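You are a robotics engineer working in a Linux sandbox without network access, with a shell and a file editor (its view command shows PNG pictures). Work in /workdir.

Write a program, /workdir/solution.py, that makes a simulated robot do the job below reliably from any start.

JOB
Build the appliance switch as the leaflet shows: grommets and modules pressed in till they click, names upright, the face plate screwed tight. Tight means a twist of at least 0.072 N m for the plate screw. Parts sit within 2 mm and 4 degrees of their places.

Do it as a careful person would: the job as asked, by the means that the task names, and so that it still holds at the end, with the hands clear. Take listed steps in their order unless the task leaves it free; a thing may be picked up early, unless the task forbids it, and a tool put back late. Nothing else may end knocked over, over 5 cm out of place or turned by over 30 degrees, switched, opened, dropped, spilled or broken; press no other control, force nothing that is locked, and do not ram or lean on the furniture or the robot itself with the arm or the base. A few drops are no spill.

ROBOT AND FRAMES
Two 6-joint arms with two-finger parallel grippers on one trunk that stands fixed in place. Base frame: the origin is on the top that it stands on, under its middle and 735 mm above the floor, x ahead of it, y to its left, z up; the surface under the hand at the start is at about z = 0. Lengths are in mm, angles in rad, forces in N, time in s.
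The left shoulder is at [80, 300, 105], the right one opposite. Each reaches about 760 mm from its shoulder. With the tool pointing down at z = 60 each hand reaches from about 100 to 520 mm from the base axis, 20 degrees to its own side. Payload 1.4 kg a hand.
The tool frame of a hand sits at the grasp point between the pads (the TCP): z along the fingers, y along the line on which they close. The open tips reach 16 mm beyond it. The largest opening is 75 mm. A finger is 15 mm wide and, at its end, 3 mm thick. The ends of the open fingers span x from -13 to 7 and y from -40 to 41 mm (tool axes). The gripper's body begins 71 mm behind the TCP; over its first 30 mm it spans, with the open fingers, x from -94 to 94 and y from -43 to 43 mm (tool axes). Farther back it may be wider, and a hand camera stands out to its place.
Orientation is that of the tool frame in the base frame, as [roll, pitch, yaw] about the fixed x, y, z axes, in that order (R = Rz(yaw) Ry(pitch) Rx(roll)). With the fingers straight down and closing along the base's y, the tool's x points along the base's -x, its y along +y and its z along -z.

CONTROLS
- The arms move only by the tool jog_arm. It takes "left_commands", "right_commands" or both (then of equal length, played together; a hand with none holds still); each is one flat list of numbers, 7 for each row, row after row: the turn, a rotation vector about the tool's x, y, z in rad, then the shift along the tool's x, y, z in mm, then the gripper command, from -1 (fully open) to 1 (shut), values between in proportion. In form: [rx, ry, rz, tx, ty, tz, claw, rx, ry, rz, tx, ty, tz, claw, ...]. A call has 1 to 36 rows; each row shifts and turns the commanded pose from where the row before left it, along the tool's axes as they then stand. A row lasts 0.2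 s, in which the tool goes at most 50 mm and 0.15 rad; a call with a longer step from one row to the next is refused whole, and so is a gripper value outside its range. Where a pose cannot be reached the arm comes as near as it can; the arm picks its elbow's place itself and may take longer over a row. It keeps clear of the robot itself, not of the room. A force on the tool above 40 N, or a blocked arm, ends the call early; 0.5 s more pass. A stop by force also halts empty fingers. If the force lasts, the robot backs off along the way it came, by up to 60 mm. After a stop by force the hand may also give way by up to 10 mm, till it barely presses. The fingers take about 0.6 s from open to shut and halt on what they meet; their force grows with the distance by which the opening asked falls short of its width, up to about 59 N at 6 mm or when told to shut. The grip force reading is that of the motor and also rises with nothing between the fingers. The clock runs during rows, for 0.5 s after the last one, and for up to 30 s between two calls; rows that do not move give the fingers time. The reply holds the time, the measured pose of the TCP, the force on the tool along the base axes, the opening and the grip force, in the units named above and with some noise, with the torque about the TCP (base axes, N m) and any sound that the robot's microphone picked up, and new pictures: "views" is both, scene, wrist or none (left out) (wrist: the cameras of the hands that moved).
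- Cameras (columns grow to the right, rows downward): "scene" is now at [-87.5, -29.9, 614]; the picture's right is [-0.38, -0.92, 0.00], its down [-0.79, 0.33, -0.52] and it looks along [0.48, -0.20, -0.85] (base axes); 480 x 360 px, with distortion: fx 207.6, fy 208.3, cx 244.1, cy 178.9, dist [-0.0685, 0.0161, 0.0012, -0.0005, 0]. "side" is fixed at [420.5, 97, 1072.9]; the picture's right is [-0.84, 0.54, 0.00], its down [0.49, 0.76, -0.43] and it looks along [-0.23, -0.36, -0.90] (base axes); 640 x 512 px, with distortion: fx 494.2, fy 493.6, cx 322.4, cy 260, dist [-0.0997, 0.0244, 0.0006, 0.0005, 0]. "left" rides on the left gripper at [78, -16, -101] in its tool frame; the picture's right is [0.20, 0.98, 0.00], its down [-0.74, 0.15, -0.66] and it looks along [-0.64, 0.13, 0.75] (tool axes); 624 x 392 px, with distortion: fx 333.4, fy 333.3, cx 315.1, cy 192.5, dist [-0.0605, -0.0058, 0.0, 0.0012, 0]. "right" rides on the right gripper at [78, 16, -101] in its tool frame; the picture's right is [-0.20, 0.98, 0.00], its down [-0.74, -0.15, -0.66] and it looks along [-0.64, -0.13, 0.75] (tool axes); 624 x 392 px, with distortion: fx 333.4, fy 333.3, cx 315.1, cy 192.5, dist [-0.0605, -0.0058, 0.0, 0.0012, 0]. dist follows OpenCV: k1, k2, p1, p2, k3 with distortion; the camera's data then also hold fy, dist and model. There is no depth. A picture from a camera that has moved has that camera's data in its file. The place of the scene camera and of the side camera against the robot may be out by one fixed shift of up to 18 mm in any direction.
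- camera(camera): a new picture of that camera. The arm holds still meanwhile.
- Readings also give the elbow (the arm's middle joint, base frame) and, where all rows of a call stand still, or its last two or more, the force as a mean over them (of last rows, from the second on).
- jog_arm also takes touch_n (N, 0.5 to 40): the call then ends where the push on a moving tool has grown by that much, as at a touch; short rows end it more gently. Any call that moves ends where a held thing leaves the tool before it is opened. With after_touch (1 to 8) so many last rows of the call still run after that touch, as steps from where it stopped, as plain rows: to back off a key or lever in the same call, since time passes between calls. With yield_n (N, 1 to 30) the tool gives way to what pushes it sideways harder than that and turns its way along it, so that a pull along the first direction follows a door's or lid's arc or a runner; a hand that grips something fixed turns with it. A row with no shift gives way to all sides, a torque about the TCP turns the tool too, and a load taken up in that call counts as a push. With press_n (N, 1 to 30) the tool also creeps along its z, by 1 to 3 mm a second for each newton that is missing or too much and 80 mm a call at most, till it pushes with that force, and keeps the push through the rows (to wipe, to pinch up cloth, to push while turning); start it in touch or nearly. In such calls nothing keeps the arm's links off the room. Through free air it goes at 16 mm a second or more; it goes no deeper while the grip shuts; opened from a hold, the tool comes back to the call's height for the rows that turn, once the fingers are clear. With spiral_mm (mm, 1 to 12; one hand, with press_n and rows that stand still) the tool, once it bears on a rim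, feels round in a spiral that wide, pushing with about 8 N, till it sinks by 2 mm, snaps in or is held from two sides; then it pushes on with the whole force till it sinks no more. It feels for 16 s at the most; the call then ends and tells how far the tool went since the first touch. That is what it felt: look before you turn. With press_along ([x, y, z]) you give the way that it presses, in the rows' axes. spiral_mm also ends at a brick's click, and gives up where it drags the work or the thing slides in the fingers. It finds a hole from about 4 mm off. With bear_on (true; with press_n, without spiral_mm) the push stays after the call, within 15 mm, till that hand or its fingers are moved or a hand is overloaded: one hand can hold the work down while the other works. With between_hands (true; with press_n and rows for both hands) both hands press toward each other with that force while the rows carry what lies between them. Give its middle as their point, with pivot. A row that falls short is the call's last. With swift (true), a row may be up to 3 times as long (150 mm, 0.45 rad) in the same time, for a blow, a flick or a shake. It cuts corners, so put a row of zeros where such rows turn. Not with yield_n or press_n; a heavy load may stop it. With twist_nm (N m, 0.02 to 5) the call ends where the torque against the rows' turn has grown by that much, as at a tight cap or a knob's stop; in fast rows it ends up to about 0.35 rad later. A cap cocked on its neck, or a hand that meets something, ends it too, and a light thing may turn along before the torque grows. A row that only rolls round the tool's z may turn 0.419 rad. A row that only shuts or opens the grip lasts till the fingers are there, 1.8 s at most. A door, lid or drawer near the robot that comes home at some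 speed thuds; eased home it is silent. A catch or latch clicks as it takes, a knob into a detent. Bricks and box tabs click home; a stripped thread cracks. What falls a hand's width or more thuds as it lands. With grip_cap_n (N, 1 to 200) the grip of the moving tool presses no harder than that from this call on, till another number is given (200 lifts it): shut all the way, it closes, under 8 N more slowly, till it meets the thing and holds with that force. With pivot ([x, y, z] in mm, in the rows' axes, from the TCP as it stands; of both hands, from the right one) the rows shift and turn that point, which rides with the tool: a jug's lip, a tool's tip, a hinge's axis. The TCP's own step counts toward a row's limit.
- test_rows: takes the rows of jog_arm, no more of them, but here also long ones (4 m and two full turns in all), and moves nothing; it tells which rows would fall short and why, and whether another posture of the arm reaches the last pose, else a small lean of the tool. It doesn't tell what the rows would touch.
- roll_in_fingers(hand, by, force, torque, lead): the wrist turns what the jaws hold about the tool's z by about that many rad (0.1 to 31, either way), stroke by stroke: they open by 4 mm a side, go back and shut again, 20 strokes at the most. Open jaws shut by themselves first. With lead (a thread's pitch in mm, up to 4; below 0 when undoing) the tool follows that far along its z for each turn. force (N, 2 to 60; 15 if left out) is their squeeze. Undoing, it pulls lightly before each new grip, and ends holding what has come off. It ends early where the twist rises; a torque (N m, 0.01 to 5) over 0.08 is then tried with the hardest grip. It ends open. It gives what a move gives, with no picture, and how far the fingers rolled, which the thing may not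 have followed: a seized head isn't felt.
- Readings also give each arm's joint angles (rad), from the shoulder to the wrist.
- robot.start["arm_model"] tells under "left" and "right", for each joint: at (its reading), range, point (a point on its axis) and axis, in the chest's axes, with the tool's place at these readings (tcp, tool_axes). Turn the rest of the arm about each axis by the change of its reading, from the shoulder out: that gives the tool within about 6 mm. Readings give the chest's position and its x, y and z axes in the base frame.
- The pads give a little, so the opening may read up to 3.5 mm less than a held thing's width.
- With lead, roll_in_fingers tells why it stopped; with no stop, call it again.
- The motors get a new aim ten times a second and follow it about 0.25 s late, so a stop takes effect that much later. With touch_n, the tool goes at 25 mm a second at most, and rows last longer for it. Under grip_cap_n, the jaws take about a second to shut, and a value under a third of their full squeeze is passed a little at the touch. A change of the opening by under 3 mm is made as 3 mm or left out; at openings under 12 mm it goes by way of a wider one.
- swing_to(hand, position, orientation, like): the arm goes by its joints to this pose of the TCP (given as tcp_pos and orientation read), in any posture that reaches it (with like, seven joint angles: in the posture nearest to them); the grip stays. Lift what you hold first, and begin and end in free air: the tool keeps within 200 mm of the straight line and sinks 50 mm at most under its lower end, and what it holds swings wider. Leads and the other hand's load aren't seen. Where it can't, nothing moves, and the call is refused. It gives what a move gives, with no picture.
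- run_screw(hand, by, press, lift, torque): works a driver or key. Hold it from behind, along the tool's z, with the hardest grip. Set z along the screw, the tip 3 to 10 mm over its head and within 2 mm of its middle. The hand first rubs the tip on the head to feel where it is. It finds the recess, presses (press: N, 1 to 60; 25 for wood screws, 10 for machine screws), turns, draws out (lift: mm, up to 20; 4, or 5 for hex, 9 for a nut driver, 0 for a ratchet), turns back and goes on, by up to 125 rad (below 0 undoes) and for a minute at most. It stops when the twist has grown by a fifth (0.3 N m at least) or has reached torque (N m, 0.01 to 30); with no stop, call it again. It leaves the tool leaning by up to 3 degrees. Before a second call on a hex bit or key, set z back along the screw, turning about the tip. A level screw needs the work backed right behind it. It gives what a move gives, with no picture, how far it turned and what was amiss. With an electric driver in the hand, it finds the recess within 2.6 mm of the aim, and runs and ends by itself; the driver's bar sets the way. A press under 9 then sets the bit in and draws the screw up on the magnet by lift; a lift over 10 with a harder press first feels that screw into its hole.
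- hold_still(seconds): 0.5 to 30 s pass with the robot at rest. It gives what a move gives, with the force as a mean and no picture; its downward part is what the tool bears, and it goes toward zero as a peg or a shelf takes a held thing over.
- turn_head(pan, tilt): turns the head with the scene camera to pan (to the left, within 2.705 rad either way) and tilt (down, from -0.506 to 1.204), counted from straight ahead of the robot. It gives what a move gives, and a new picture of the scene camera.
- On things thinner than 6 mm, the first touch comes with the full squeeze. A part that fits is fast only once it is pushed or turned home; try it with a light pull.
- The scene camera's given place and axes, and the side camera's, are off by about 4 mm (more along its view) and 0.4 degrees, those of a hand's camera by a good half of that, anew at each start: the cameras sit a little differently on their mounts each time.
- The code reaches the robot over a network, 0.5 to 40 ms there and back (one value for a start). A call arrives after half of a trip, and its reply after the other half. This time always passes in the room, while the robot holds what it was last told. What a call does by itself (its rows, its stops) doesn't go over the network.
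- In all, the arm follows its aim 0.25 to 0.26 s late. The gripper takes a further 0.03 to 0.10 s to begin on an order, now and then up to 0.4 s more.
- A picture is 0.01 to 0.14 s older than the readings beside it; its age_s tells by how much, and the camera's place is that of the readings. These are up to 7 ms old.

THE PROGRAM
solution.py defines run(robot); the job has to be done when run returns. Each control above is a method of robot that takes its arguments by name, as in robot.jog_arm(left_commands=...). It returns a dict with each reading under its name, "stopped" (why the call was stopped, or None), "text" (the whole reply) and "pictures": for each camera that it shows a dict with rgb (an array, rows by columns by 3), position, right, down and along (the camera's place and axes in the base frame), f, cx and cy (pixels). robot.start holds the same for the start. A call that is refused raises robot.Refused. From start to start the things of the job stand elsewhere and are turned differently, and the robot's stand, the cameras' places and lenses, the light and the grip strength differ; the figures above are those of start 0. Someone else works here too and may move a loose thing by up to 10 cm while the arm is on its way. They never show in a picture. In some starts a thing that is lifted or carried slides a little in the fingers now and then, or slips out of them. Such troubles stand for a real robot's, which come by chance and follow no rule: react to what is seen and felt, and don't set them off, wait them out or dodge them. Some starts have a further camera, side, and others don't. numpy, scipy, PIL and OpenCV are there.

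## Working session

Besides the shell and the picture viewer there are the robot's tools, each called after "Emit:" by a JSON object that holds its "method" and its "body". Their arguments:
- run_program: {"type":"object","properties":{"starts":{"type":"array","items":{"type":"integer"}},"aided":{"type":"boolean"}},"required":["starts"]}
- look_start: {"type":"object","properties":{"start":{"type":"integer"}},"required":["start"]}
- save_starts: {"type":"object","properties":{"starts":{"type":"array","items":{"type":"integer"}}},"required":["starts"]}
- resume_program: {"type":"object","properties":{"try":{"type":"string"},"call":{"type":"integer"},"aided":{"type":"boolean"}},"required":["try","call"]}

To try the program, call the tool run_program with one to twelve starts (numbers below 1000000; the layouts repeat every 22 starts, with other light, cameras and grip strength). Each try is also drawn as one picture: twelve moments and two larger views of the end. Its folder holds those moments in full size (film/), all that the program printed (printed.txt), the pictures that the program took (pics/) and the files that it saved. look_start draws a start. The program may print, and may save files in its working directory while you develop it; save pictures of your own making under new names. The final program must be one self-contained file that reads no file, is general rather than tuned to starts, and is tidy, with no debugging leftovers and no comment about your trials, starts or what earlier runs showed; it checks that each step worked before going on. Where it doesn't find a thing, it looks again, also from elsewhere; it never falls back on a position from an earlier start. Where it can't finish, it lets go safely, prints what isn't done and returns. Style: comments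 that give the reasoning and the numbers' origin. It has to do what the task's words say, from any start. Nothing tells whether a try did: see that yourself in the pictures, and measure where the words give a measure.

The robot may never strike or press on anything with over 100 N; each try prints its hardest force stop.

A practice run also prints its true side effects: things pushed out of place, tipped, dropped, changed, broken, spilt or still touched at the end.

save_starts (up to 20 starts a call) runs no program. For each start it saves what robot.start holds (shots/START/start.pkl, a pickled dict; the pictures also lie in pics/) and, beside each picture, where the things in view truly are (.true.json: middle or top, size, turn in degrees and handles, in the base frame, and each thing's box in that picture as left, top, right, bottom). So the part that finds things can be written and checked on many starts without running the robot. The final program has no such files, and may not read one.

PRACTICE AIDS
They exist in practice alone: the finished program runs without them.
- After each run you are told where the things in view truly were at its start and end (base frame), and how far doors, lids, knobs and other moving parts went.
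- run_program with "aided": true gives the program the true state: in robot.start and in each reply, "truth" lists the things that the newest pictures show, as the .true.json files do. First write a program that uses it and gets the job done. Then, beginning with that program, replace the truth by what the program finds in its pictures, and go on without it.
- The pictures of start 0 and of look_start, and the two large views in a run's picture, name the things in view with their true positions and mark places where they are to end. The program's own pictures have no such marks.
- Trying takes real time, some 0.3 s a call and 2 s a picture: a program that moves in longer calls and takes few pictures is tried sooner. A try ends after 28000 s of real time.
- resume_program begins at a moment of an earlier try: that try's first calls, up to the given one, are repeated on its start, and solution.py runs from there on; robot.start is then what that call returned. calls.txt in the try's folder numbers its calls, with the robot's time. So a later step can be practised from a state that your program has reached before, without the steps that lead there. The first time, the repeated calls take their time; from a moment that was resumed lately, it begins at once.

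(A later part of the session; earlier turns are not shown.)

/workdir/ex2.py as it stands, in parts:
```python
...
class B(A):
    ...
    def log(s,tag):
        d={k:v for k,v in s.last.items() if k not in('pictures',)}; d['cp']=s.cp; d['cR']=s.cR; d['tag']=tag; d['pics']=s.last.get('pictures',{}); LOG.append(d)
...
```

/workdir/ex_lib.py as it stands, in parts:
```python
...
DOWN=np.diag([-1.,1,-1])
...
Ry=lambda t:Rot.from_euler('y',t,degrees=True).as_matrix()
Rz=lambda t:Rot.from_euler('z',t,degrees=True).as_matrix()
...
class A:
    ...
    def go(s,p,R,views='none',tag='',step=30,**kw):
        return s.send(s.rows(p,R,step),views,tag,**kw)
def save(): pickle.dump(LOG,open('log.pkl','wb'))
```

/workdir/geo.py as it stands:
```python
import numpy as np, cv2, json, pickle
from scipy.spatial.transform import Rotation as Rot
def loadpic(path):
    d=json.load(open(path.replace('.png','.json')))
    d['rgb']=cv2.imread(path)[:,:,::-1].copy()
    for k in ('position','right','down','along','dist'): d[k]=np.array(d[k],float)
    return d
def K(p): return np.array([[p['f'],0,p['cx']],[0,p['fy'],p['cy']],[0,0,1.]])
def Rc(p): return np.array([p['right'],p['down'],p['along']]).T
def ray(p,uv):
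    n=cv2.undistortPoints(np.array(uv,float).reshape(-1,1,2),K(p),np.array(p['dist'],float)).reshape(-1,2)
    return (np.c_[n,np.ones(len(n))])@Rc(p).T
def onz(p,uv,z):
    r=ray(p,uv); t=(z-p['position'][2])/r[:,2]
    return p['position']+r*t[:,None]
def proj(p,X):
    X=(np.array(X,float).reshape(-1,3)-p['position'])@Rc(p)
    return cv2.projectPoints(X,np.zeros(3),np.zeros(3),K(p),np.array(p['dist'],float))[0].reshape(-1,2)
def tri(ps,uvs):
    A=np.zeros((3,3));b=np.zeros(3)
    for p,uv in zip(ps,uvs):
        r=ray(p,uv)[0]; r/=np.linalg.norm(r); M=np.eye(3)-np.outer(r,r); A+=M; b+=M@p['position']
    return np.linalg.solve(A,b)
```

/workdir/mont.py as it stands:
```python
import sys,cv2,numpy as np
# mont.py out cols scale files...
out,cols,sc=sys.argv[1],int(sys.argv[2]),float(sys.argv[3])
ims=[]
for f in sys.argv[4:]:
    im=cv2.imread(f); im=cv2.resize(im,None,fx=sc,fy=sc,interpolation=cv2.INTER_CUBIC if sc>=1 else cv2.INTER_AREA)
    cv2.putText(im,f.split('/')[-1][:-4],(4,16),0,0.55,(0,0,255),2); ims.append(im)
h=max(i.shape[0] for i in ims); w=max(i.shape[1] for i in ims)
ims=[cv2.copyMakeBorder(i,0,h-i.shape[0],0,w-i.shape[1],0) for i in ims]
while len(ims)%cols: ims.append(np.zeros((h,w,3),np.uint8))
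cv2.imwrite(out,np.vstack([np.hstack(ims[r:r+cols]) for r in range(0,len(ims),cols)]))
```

```bash
cd /workdir; cat > ex3.py <<'E'
import builtins,io,contextlib
def run(robot):
    a=A(robot); a.claw=1
    def at(r,az,z,pitch=0,yaw=None,tag='s',views='wrist'):
        R=Rz(az)@Ry(-pitch)@Rz(0 if yaw is None else yaw-az)@DOWN
        with contextlib.redirect_stdout(io.StringIO()):
            a.go([60+r*np.cos(np.radians(az)),-300+r*np.sin(np.radians(az)),z],R,views,tag,step=40)
        if a.last['stopped']: print(tag,a.last['stopped'])
    at(190,-65,150); at(160,-35,150); at(290,-45,150); at(300,-25,150)
    at(170,0,150); at(380,0,150,25); at(270,0,140,0,-90); at(200,35,150); at(170,65,150,views='both')
    try: print('read',len(open('/workdir/kin.py').read()))
    except Exception as e: print('no read',e)
    save()
E
cat kin.py ex_lib.py ex3.py > solution.py
```

```text
(no output)
```

Emit:
{"method": "run_program", "body": {"starts": [1,2,3,4], "aided": true}}

```text
start 1: the program ran to its end; ended at 18 s after 9 calls; force stops 0; side effects: none; picture: runs/007_start1/film.png
truly, at the start (base frame, mm): grid yoke middle [234.0, -94.0, 22.0], turned -91.0 degrees; grid yoke middle [312.0, -96.0, 22.0], turned -91.0 degrees; face plate middle [439.0, -99.0, 22.0], turned -91.0 degrees; cable grommet middle [363.0, -447.0, 8.0], turned -115.0 degrees; cable grommet middle [390.0, -538.0, 8.0], turned -60.0 degrees; oven switch module middle [304.0, -522.0, 17.0], turned -82.0 degrees; hob switch module middle [170.0, -509.0, 17.0], turned -85.0 degrees; hood switch module middle [340.0, -665.0, 17.0], turned -89.0 degrees; boiling tap switch module middle [193.0, -451.0, 17.0], turned -56.0 degrees; fridge switch module middle [112.0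, -559.0, 17.0], turned -108.0 degrees; freezer switch module middle [325.0, -614.0, 17.0], turned -70.0 degrees; dishwasher switch module middle [243.0, -533.0, 17.0], turned -92.0 degrees; wine cooler switch module middle [272.0, -456.0, 17.0], turned -85.0 degrees; leg socket middle [356.0, 243.0, 28.0], turned -90.0 degrees; levelling foot middle [465.0, 243.0, 21.0], turned -90.0 degrees; socket block middle [310.0, 243.0, 9.0], turned -90.0 degrees
truly, at the end (base frame, mm): grid yoke middle [234.0, -94.0, 22.0], turned -91.0 degrees; grid yoke middle [312.0, -96.0, 22.0], turned -91.0 degrees; face plate middle [439.0, -99.0, 22.0], turned -91.0 degrees; cable grommet middle [363.0, -447.0, 8.0], turned -115.0 degrees; cable grommet middle [390.0, -538.0, 8.0], turned -60.0 degrees; oven switch module middle [304.0, -522.0, 17.0], turned -82.0 degrees; hob switch module middle [170.0, -509.0, 17.0], turned -85.0 degrees; hood switch module middle [340.0, -665.0, 17.0], turned -89.0 degrees; boiling tap switch module middle [193.0, -451.0, 17.0], turned -56.0 degrees; fridge switch module middle [112.0, -559.0, 17.0], turned -108.0 degrees; freezer switch module middle [325.0, -614.0, 17.0], turned -70.0 degrees; dishwasher switch module middle [243.0, -533.0, 17.0], turned -92.0 degrees; wine cooler switch module middle [272.0, -456.0, 17.0], turned -85.0 degrees; leg socket middle [356.0, 243.0, 28.0], turned -90.0 degrees; levelling foot middle [465.0, 243.0, 21.0], turned -90.0 degrees; socket block middle [310.0, 243.0, 9.0], turned -90.0 degrees
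read 1325

start 2: the program ran to its end; ended at 18 s after 9 calls; force stops 0; side effects: none; picture: runs/007_start2/film.png
truly, at the start (base frame, mm): grid yoke middle [231.0, -61.0, 22.0], turned -95.0 degrees; grid yoke middle [309.0, -68.0, 22.0], turned -95.0 degrees; face plate middle [435.0, -80.0, 22.0], turned -95.0 degrees; cable grommet middle [355.0, -454.0, 8.0], turned -118.0 degrees; cable grommet middle [367.0, -529.0, 8.0], turned -89.0 degrees; oven switch module middle [299.0, -499.0, 17.0], turned -99.0 degrees; hob switch module middle [178.0, -482.0, 17.0], turned -104.0 degrees; hood switch module middle [368.0, -639.0, 17.0], turned -69.0 degrees; boiling tap switch module middle [192.0, -431.0, 17.0], turned -118.0 degrees; fridge switch module middle [193.0, -596.0, 17.0], turned -104.0 degrees; freezer switch module middle [259.0, -594.0, 17.0], turned -90.0 degrees; dishwasher switch module middle [237.0, -515.0, 17.0], turned -95.0 degrees; wine cooler switch module middle [297.0, -453.0, 17.0], turned -85.0 degrees; leg socket middle [356.0, 243.0, 28.0], turned -90.0 degrees; levelling foot middle [465.0, 243.0, 21.0], turned -90.0 degrees; socket block middle [310.0, 243.0, 9.0], turned -90.0 degrees
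truly, at the end (base frame, mm): grid yoke middle [231.0, -61.0, 22.0], turned -95.0 degrees; grid yoke middle [309.0, -68.0, 22.0], turned -95.0 degrees; face plate middle [435.0, -80.0, 22.0], turned -95.0 degrees; cable grommet middle [355.0, -454.0, 8.0], turned -118.0 degrees; cable grommet middle [367.0, -529.0, 8.0], turned -89.0 degrees; oven switch module middle [299.0, -499.0, 17.0], turned -99.0 degrees; hob switch module middle [178.0, -482.0, 17.0], turned -104.0 degrees; hood switch module middle [368.0, -639.0, 17.0], turned -69.0 degrees; boiling tap switch module middle [192.0, -431.0, 17.0], turned -118.0 degrees; fridge switch module middle [193.0, -596.0, 17.0], turned -104.0 degrees; freezer switch module middle [259.0, -594.0, 17.0], turned -90.0 degrees; dishwasher switch module middle [237.0, -515.0, 17.0], turned -95.0 degrees; wine cooler switch module middle [297.0, -453.0, 17.0], turned -85.0 degrees; leg socket middle [356.0, 243.0, 28.0], turned -90.0 degrees; levelling foot middle [465.0, 243.0, 21.0], turned -90.0 degrees; socket block middle [310.0, 243.0, 9.0], turned -90.0 degrees
read 1325

start 3: the program ran to its end; ended at 18 s after 9 calls; force stops 0; side effects: none; picture: runs/007_start3/film.png
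truly, at the start (base frame, mm): grid yoke middle [191.0, -59.0, 22.0], turned -93.0 degrees; grid yoke middle [269.0, -62.0, 22.0], turned -93.0 degrees; face plate middle [396.0, -68.0, 22.0], turned -93.0 degrees; cable grommet middle [372.0, -468.0, 8.0], turned -104.0 degrees; cable grommet middle [320.0, -558.0, 8.0], turned -120.0 degrees; oven switch module middle [313.0, -498.0, 17.0], turned -99.0 degrees; hob switch module middle [175.0, -574.0, 17.0], turned -96.0 degrees; hood switch module middle [390.0, -597.0, 17.0], turned -104.0 degrees; boiling tap switch module middle [196.0, -400.0, 17.0], turned -58.0 degrees; fridge switch module middle [254.0, -661.0, 17.0], turned -87.0 degrees; freezer switch module middle [204.0, -453.0, 17.0], turned -106.0 degrees; dishwasher switch module middle [172.0, -513.0, 17.0], turned -125.0 degrees; wine cooler switch module middle [318.0, -447.0, 17.0], turned -78.0 degrees; leg socket middle [356.0, 243.0, 28.0], turned -90.0 degrees; levelling foot middle [465.0, 243.0, 21.0], turned -90.0 degrees; socket block middle [310.0, 243.0, 9.0], turned -90.0 degrees
truly, at the end (base frame, mm): grid yoke middle [191.0, -59.0, 22.0], turned -93.0 degrees; grid yoke middle [269.0, -62.0, 22.0], turned -93.0 degrees; face plate middle [396.0, -68.0, 22.0], turned -93.0 degrees; cable grommet middle [372.0, -468.0, 8.0], turned -104.0 degrees; cable grommet middle [320.0, -558.0, 8.0], turned -120.0 degrees; oven switch module middle [313.0, -498.0, 17.0], turned -99.0 degrees; hob switch module middle [175.0, -574.0, 17.0], turned -96.0 degrees; hood switch module middle [390.0, -597.0, 17.0], turned -104.0 degrees; boiling tap switch module middle [196.0, -400.0, 17.0], turned -58.0 degrees; fridge switch module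 middle [254.0, -661.0, 17.0], turned -87.0 degrees; freezer switch module middle [204.0, -453.0, 17.0], turned -106.0 degrees; dishwasher switch module middle [172.0, -513.0, 17.0], turned -125.0 degrees; wine cooler switch module middle [318.0, -447.0, 17.0], turned -78.0 degrees; leg socket middle [356.0, 243.0, 28.0], turned -90.0 degrees; levelling foot middle [465.0, 243.0, 21.0], turned -90.0 degrees; socket block middle [310.0, 243.0, 9.0], turned -90.0 degrees
read 1325

start 4: the program ran to its end; ended at 18 s after 9 calls; force stops 0; side effects: none; picture: runs/007_start4/film.png
truly, at the start (base frame, mm): grid yoke middle [157.0, -119.0, 22.0], turned -82.0 degrees; grid yoke middle [234.0, -109.0, 22.0], turned -82.0 degrees; face plate middle [360.0, -91.0, 22.0], turned -82.0 degrees; cable grommet middle [390.0, -454.0, 8.0], turned -69.0 degrees; cable grommet middle [379.0, -519.0, 8.0], turned -90.0 degrees; oven switch module middle [329.0, -518.0, 17.0], turned -103.0 degrees; hob switch module middle [154.0, -497.0, 17.0], turned -74.0 degrees; hood switch module middle [398.0, -641.0, 17.0], turned -88.0 degrees; boiling tap switch module middle [189.0, -418.0, 17.0], turned -124.0 degrees; fridge switch module middle [242.0, -577.0, 17.0], turned -85.0 degrees; freezer switch module middle [358.0, -586.0, 17.0], turned -66.0 degrees; dishwasher switch module middle [250.0, -451.0, 17.0], turned -87.0 degrees; wine cooler switch module middle [322.0, -449.0, 17.0], turned -100.0 degrees; leg socket middle [356.0, 243.0, 28.0], turned -90.0 degrees; levelling foot middle [465.0, 243.0, 21.0], turned -90.0 degrees; socket block middle [310.0, 243.0, 9.0], turned -90.0 degrees
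truly, at the end (base frame, mm): grid yoke middle [157.0, -119.0, 22.0], turned -82.0 degrees; grid yoke middle [234.0, -109.0, 22.0], turned -82.0 degrees; face plate middle [360.0, -91.0, 22.0], turned -82.0 degrees; cable grommet middle [390.0, -454.0, 8.0], turned -69.0 degrees; cable grommet middle [379.0, -519.0, 8.0], turned -90.0 degrees; oven switch module middle [329.0, -518.0, 17.0], turned -103.0 degrees; hob switch module middle [154.0, -497.0, 17.0], turned -74.0 degrees; hood switch module middle [398.0, -641.0, 17.0], turned -88.0 degrees; boiling tap switch module middle [189.0, -418.0, 17.0], turned -124.0 degrees; fridge switch module middle [242.0, -577.0, 17.0], turned -85.0 degrees; freezer switch module middle [358.0, -586.0, 17.0], turned -66.0 degrees; dishwasher switch module middle [250.0, -451.0, 17.0], turned -87.0 degrees; wine cooler switch module middle [322.0, -449.0, 17.0], turned -100.0 degrees; leg socket middle [356.0, 243.0, 28.0], turned -90.0 degrees; levelling foot middle [465.0, 243.0, 21.0], turned -90.0 degrees; socket block middle [310.0, 243.0, 9.0], turned -90.0 degrees
read 1325
```

```bash
cd /workdir; ls runs
```

```text
003_start9
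004_start0
005_start0
006_start0
007_start1
007_start2
007_start3
007_start4
```

```bash
cd /workdir; ls runs/007_start1/pics | grep png; python mont.py v/a.png 3 0.8 runs/007_start1/pics/00[1-9]_right.png; python - <<'E'
import pickle
for s in (1,2,3,4):
    L=pickle.load(open(f'runs/007_start{s}/log.pkl','rb')); seen={}
    for d in L:
        t=d['truth']; t=t['things'] if isinstance(t,dict) else t
        for x in t:
            if 'module' not in x['name'] and 'yoke' not in x['name'] and 'gromm' not in x['name']: seen[(x['name'],tuple(x['centre']))]=(x['size'],x['yaw'],x['tilt'],x['foot_top_z'])
    print(s); [print('  ',k,v) for k,v in seen.items() if k[1][1]<0]
E
```

```text
000_left.png
000_right.png
000_scene.png
000_side.png
001_right.png
002_right.png
003_right.png
005_right.png
006_right.png
007_right.png
008_right.png
010_right.png
011_right.png
011_scene.png
1
   ('face plate', (439.0, -99.0, 22.0)) ([146.0, 146.0, 8.0], -91.0, 0, [18.0, 26.0])
   ('plate screw', (452.0, -483.0, 21.0)) ([9.0, 9.0, 20.0], -94.0, 0, [11.0, 31.0])
   ('plate screw', (449.0, -523.0, 21.0)) ([9.0, 9.0, 20.0], -94.0, 0, [11.0, 31.0])
2
   ('face plate', (435.0, -80.0, 22.0)) ([146.0, 146.0, 8.0], -95.0, 0, [18.0, 26.0])
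   ('plate screw', (488.0, -492.0, 21.0)) ([9.0, 9.0, 20.0], -83.0, 0, [11.0, 31.0])
   ('plate screw', (483.0, -452.0, 21.0)) ([9.0, 9.0, 20.0], -83.0, 0, [11.0, 31.0])
3
   ('face plate', (396.0, -68.0, 22.0)) ([146.0, 146.0, 8.0], -93.0, 0, [18.0, 26.0])
   ('plate screw', (451.0, -476.0, 21.0)) ([9.0, 9.0, 20.0], -98.0, 0, [11.0, 31.0])
   ('plate screw', (445.0, -516.0, 21.0)) ([9.0, 9.0, 20.0], -98.0, 0, [11.0, 31.0])
4
   ('face plate', (360.0, -91.0, 22.0)) ([146.0, 146.0, 8.0], -82.0, 0, [18.0, 26.0])
   ('plate screw', (458.0, -457.0, 21.0)) ([9.0, 9.0, 20.0], -79.0, 0, [11.0, 31.0])
   ('plate screw', (466.0, -496.0, 21.0)) ([9.0, 9.0, 20.0], -79.0, 0, [11.0, 31.0])
```

View /workdir/v/a.png

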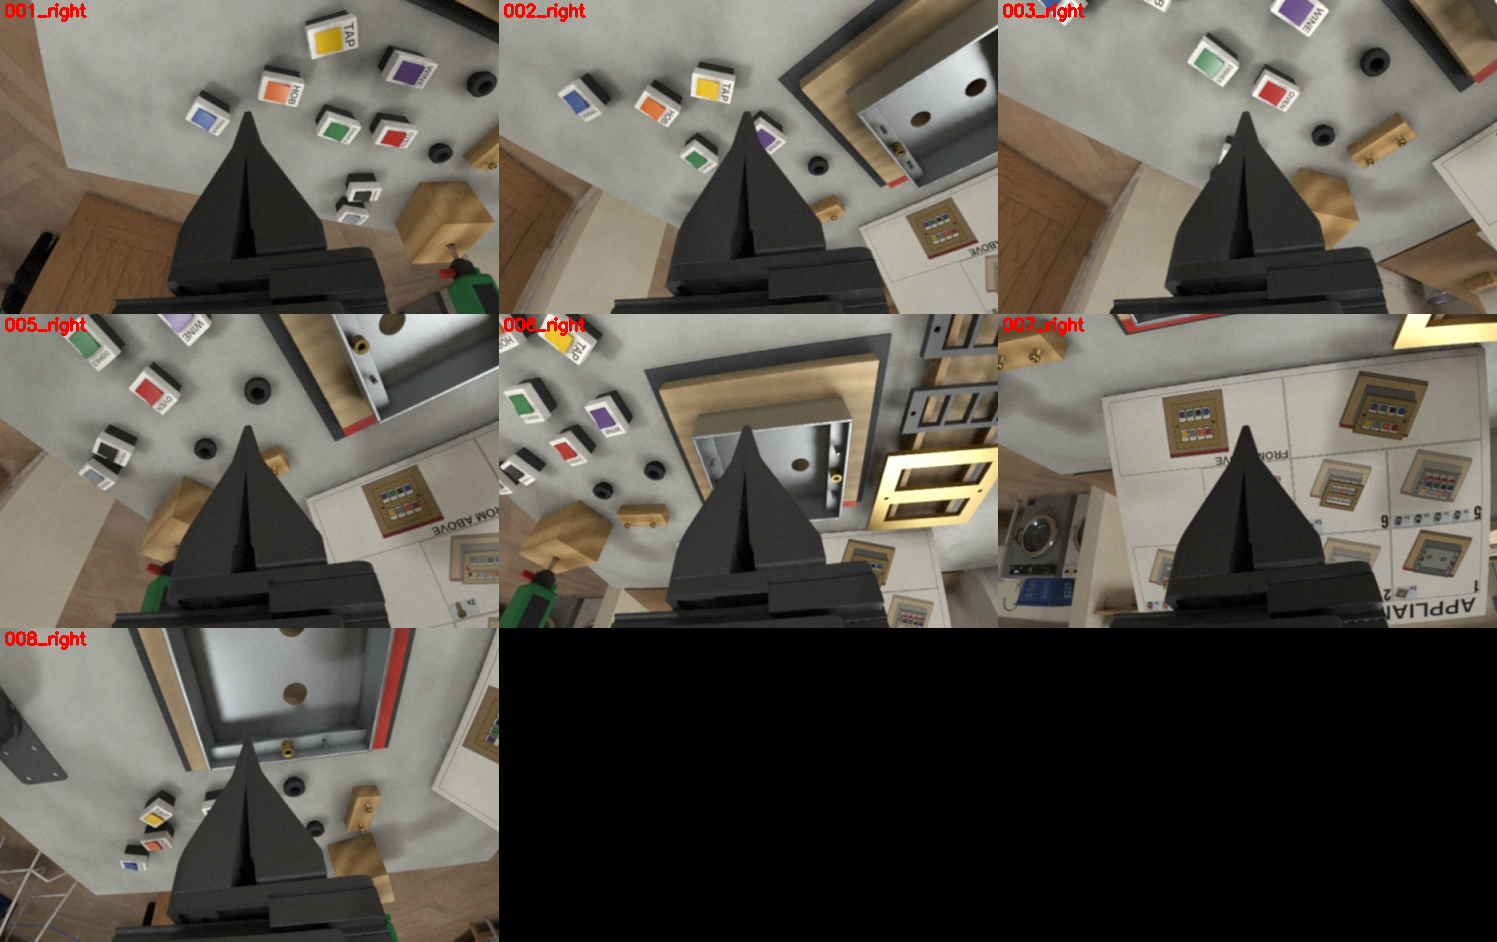

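```bash
cd /workdir; python - <<'E'
import cv2,numpy as np,pickle
from geo import *
ims=[cv2.resize(cv2.imread(f'runs/007_start{s}/pics/007_right.png')[30:200,150:330][::-1,::-1],None,fx=2,fy=2,interpolation=cv2.INTER_CUBIC) for s in (1,2,3,4)]
cv2.imwrite('v/a.png',np.hstack(ims))
# top views from the head camera
out=[]
for s in range(22):
    p=loadpic(f'shots/{s}/pics/000_scene.png')
    X,Y=np.meshgrid(np.arange(700,-20,-3.),np.arange(60,-780,-3.),indexing='ij')
    uv=proj(p,np.c_[X.ravel(),Y.ravel(),np.full(X.size,20.)]).reshape(*X.shape,2).astype(np.float32)
    im=cv2.remap(p['rgb'][:,:,::-1],uv[...,0],uv[...,1],cv2.INTER_LINEAR).copy()
    cv2.drawMarker(im,(int(360/3),int((700-355)/3)),(255,0,255),0,10); cv2.putText(im,str(s),(3,15),0,.5,(0,0,255),2)
    out.append(im)
out+= [out[0]*0]*2
cv2.imwrite('v/b.png',np.vstack([np.hstack(out[r:r+6]) for r in range(0,24,6)]))
E
```

```text
(no output)
```

View /workdir/v/a.png

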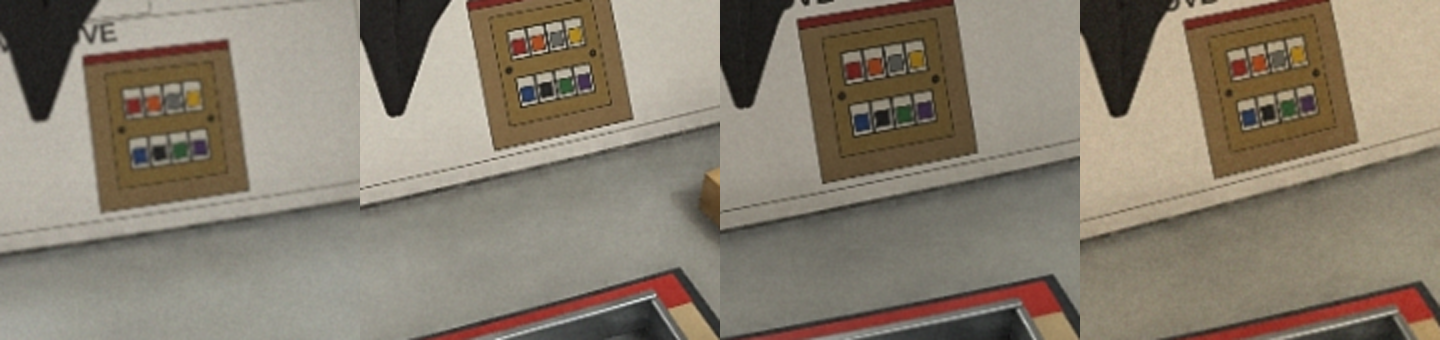

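View /workdir/v/b.png

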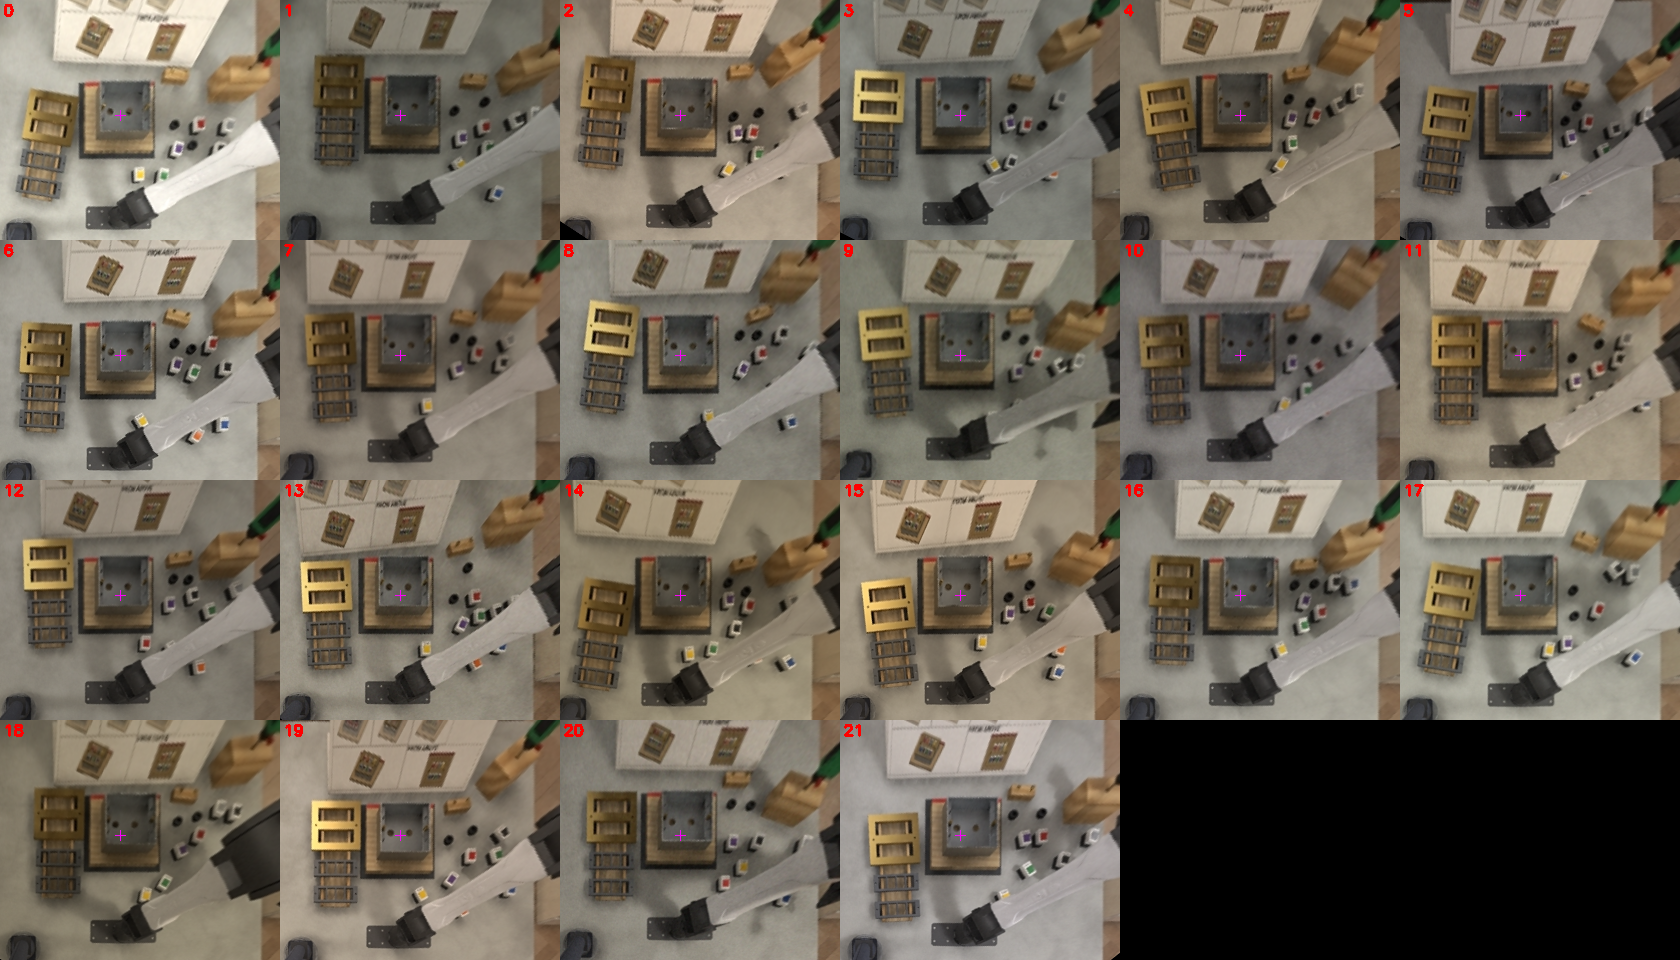

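```bash
cd /workdir; ls runs/005_start0/pics | grep png | tail -12 | tr '\n' ' '; python mont.py v/a.png 3 0.9 runs/005_start0/pics/10[0-9]_right.png; python - <<'E'
import pickle
L=pickle.load(open('runs/005_start0/log.pkl','rb'))
for d in L[-8:]:
    print(d['tag'],d['right_tcp_pos'],d['right_orientation'],[ (x) for x in (d['truth']['things'] if isinstance(d['truth'],dict) else d['truth']) if 'driver' in x['name']])
E
```

```text
092_right.png 094_right.png 095_right.png 097_right.png 098_right.png 099_right.png 100_right.png 101_right.png 104_right.png 105_right.png 106_right.png 108_right.png parts [439.8, -467.4, 82.9] [-3.129, 0.014, -3.138] []
parts [462.1, -468.0, 65.6] [-3.129, 0.014, -3.138] []
parts [378.5, -517.5, 120.0] [3.133, -0.014, 2.362] []
 [300.2, -498.2, 157.5] [3.134, -0.012, 2.442] []
driver [340.2, -538.9, 200.2] [-3.138, 0.686, 2.445] [{'name': 'electric cross screwdriver', 'centre': [441.0, -627.0, 159.0], 'size': [42.0, 42.0, 134.0], 'yaw': -53.0, 'tilt': 2, 'foot_top_z': [91.0, 227.0]}]
driver [351.8, -560.8, 139.4] [-3.138, 0.859, 2.438] [{'name': 'electric cross screwdriver', 'centre': [441.0, -627.0, 159.0], 'size': [42.0, 42.0, 134.0], 'yaw': -53.0, 'tilt': 2, 'foot_top_z': [91.0, 227.0]}]
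driver [341.4, -598.7, 183.9] [-3.131, 0.88, 2.789] [{'name': 'electric cross screwdriver', 'centre': [441.0, -627.0, 159.0], 'size': [42.0, 42.0, 134.0], 'yaw': -53.0, 'tilt': 2, 'foot_top_z': [91.0, 227.0]}]
driver [389.9, -510.3, 181.0] [3.128, 0.881, 2.089] [{'name': 'electric cross screwdriver', 'centre': [441.0, -627.0, 159.0], 'size': [42.0, 42.0, 134.0], 'yaw': -53.0, 'tilt': 2, 'foot_top_z': [91.0, 227.0]}]
```

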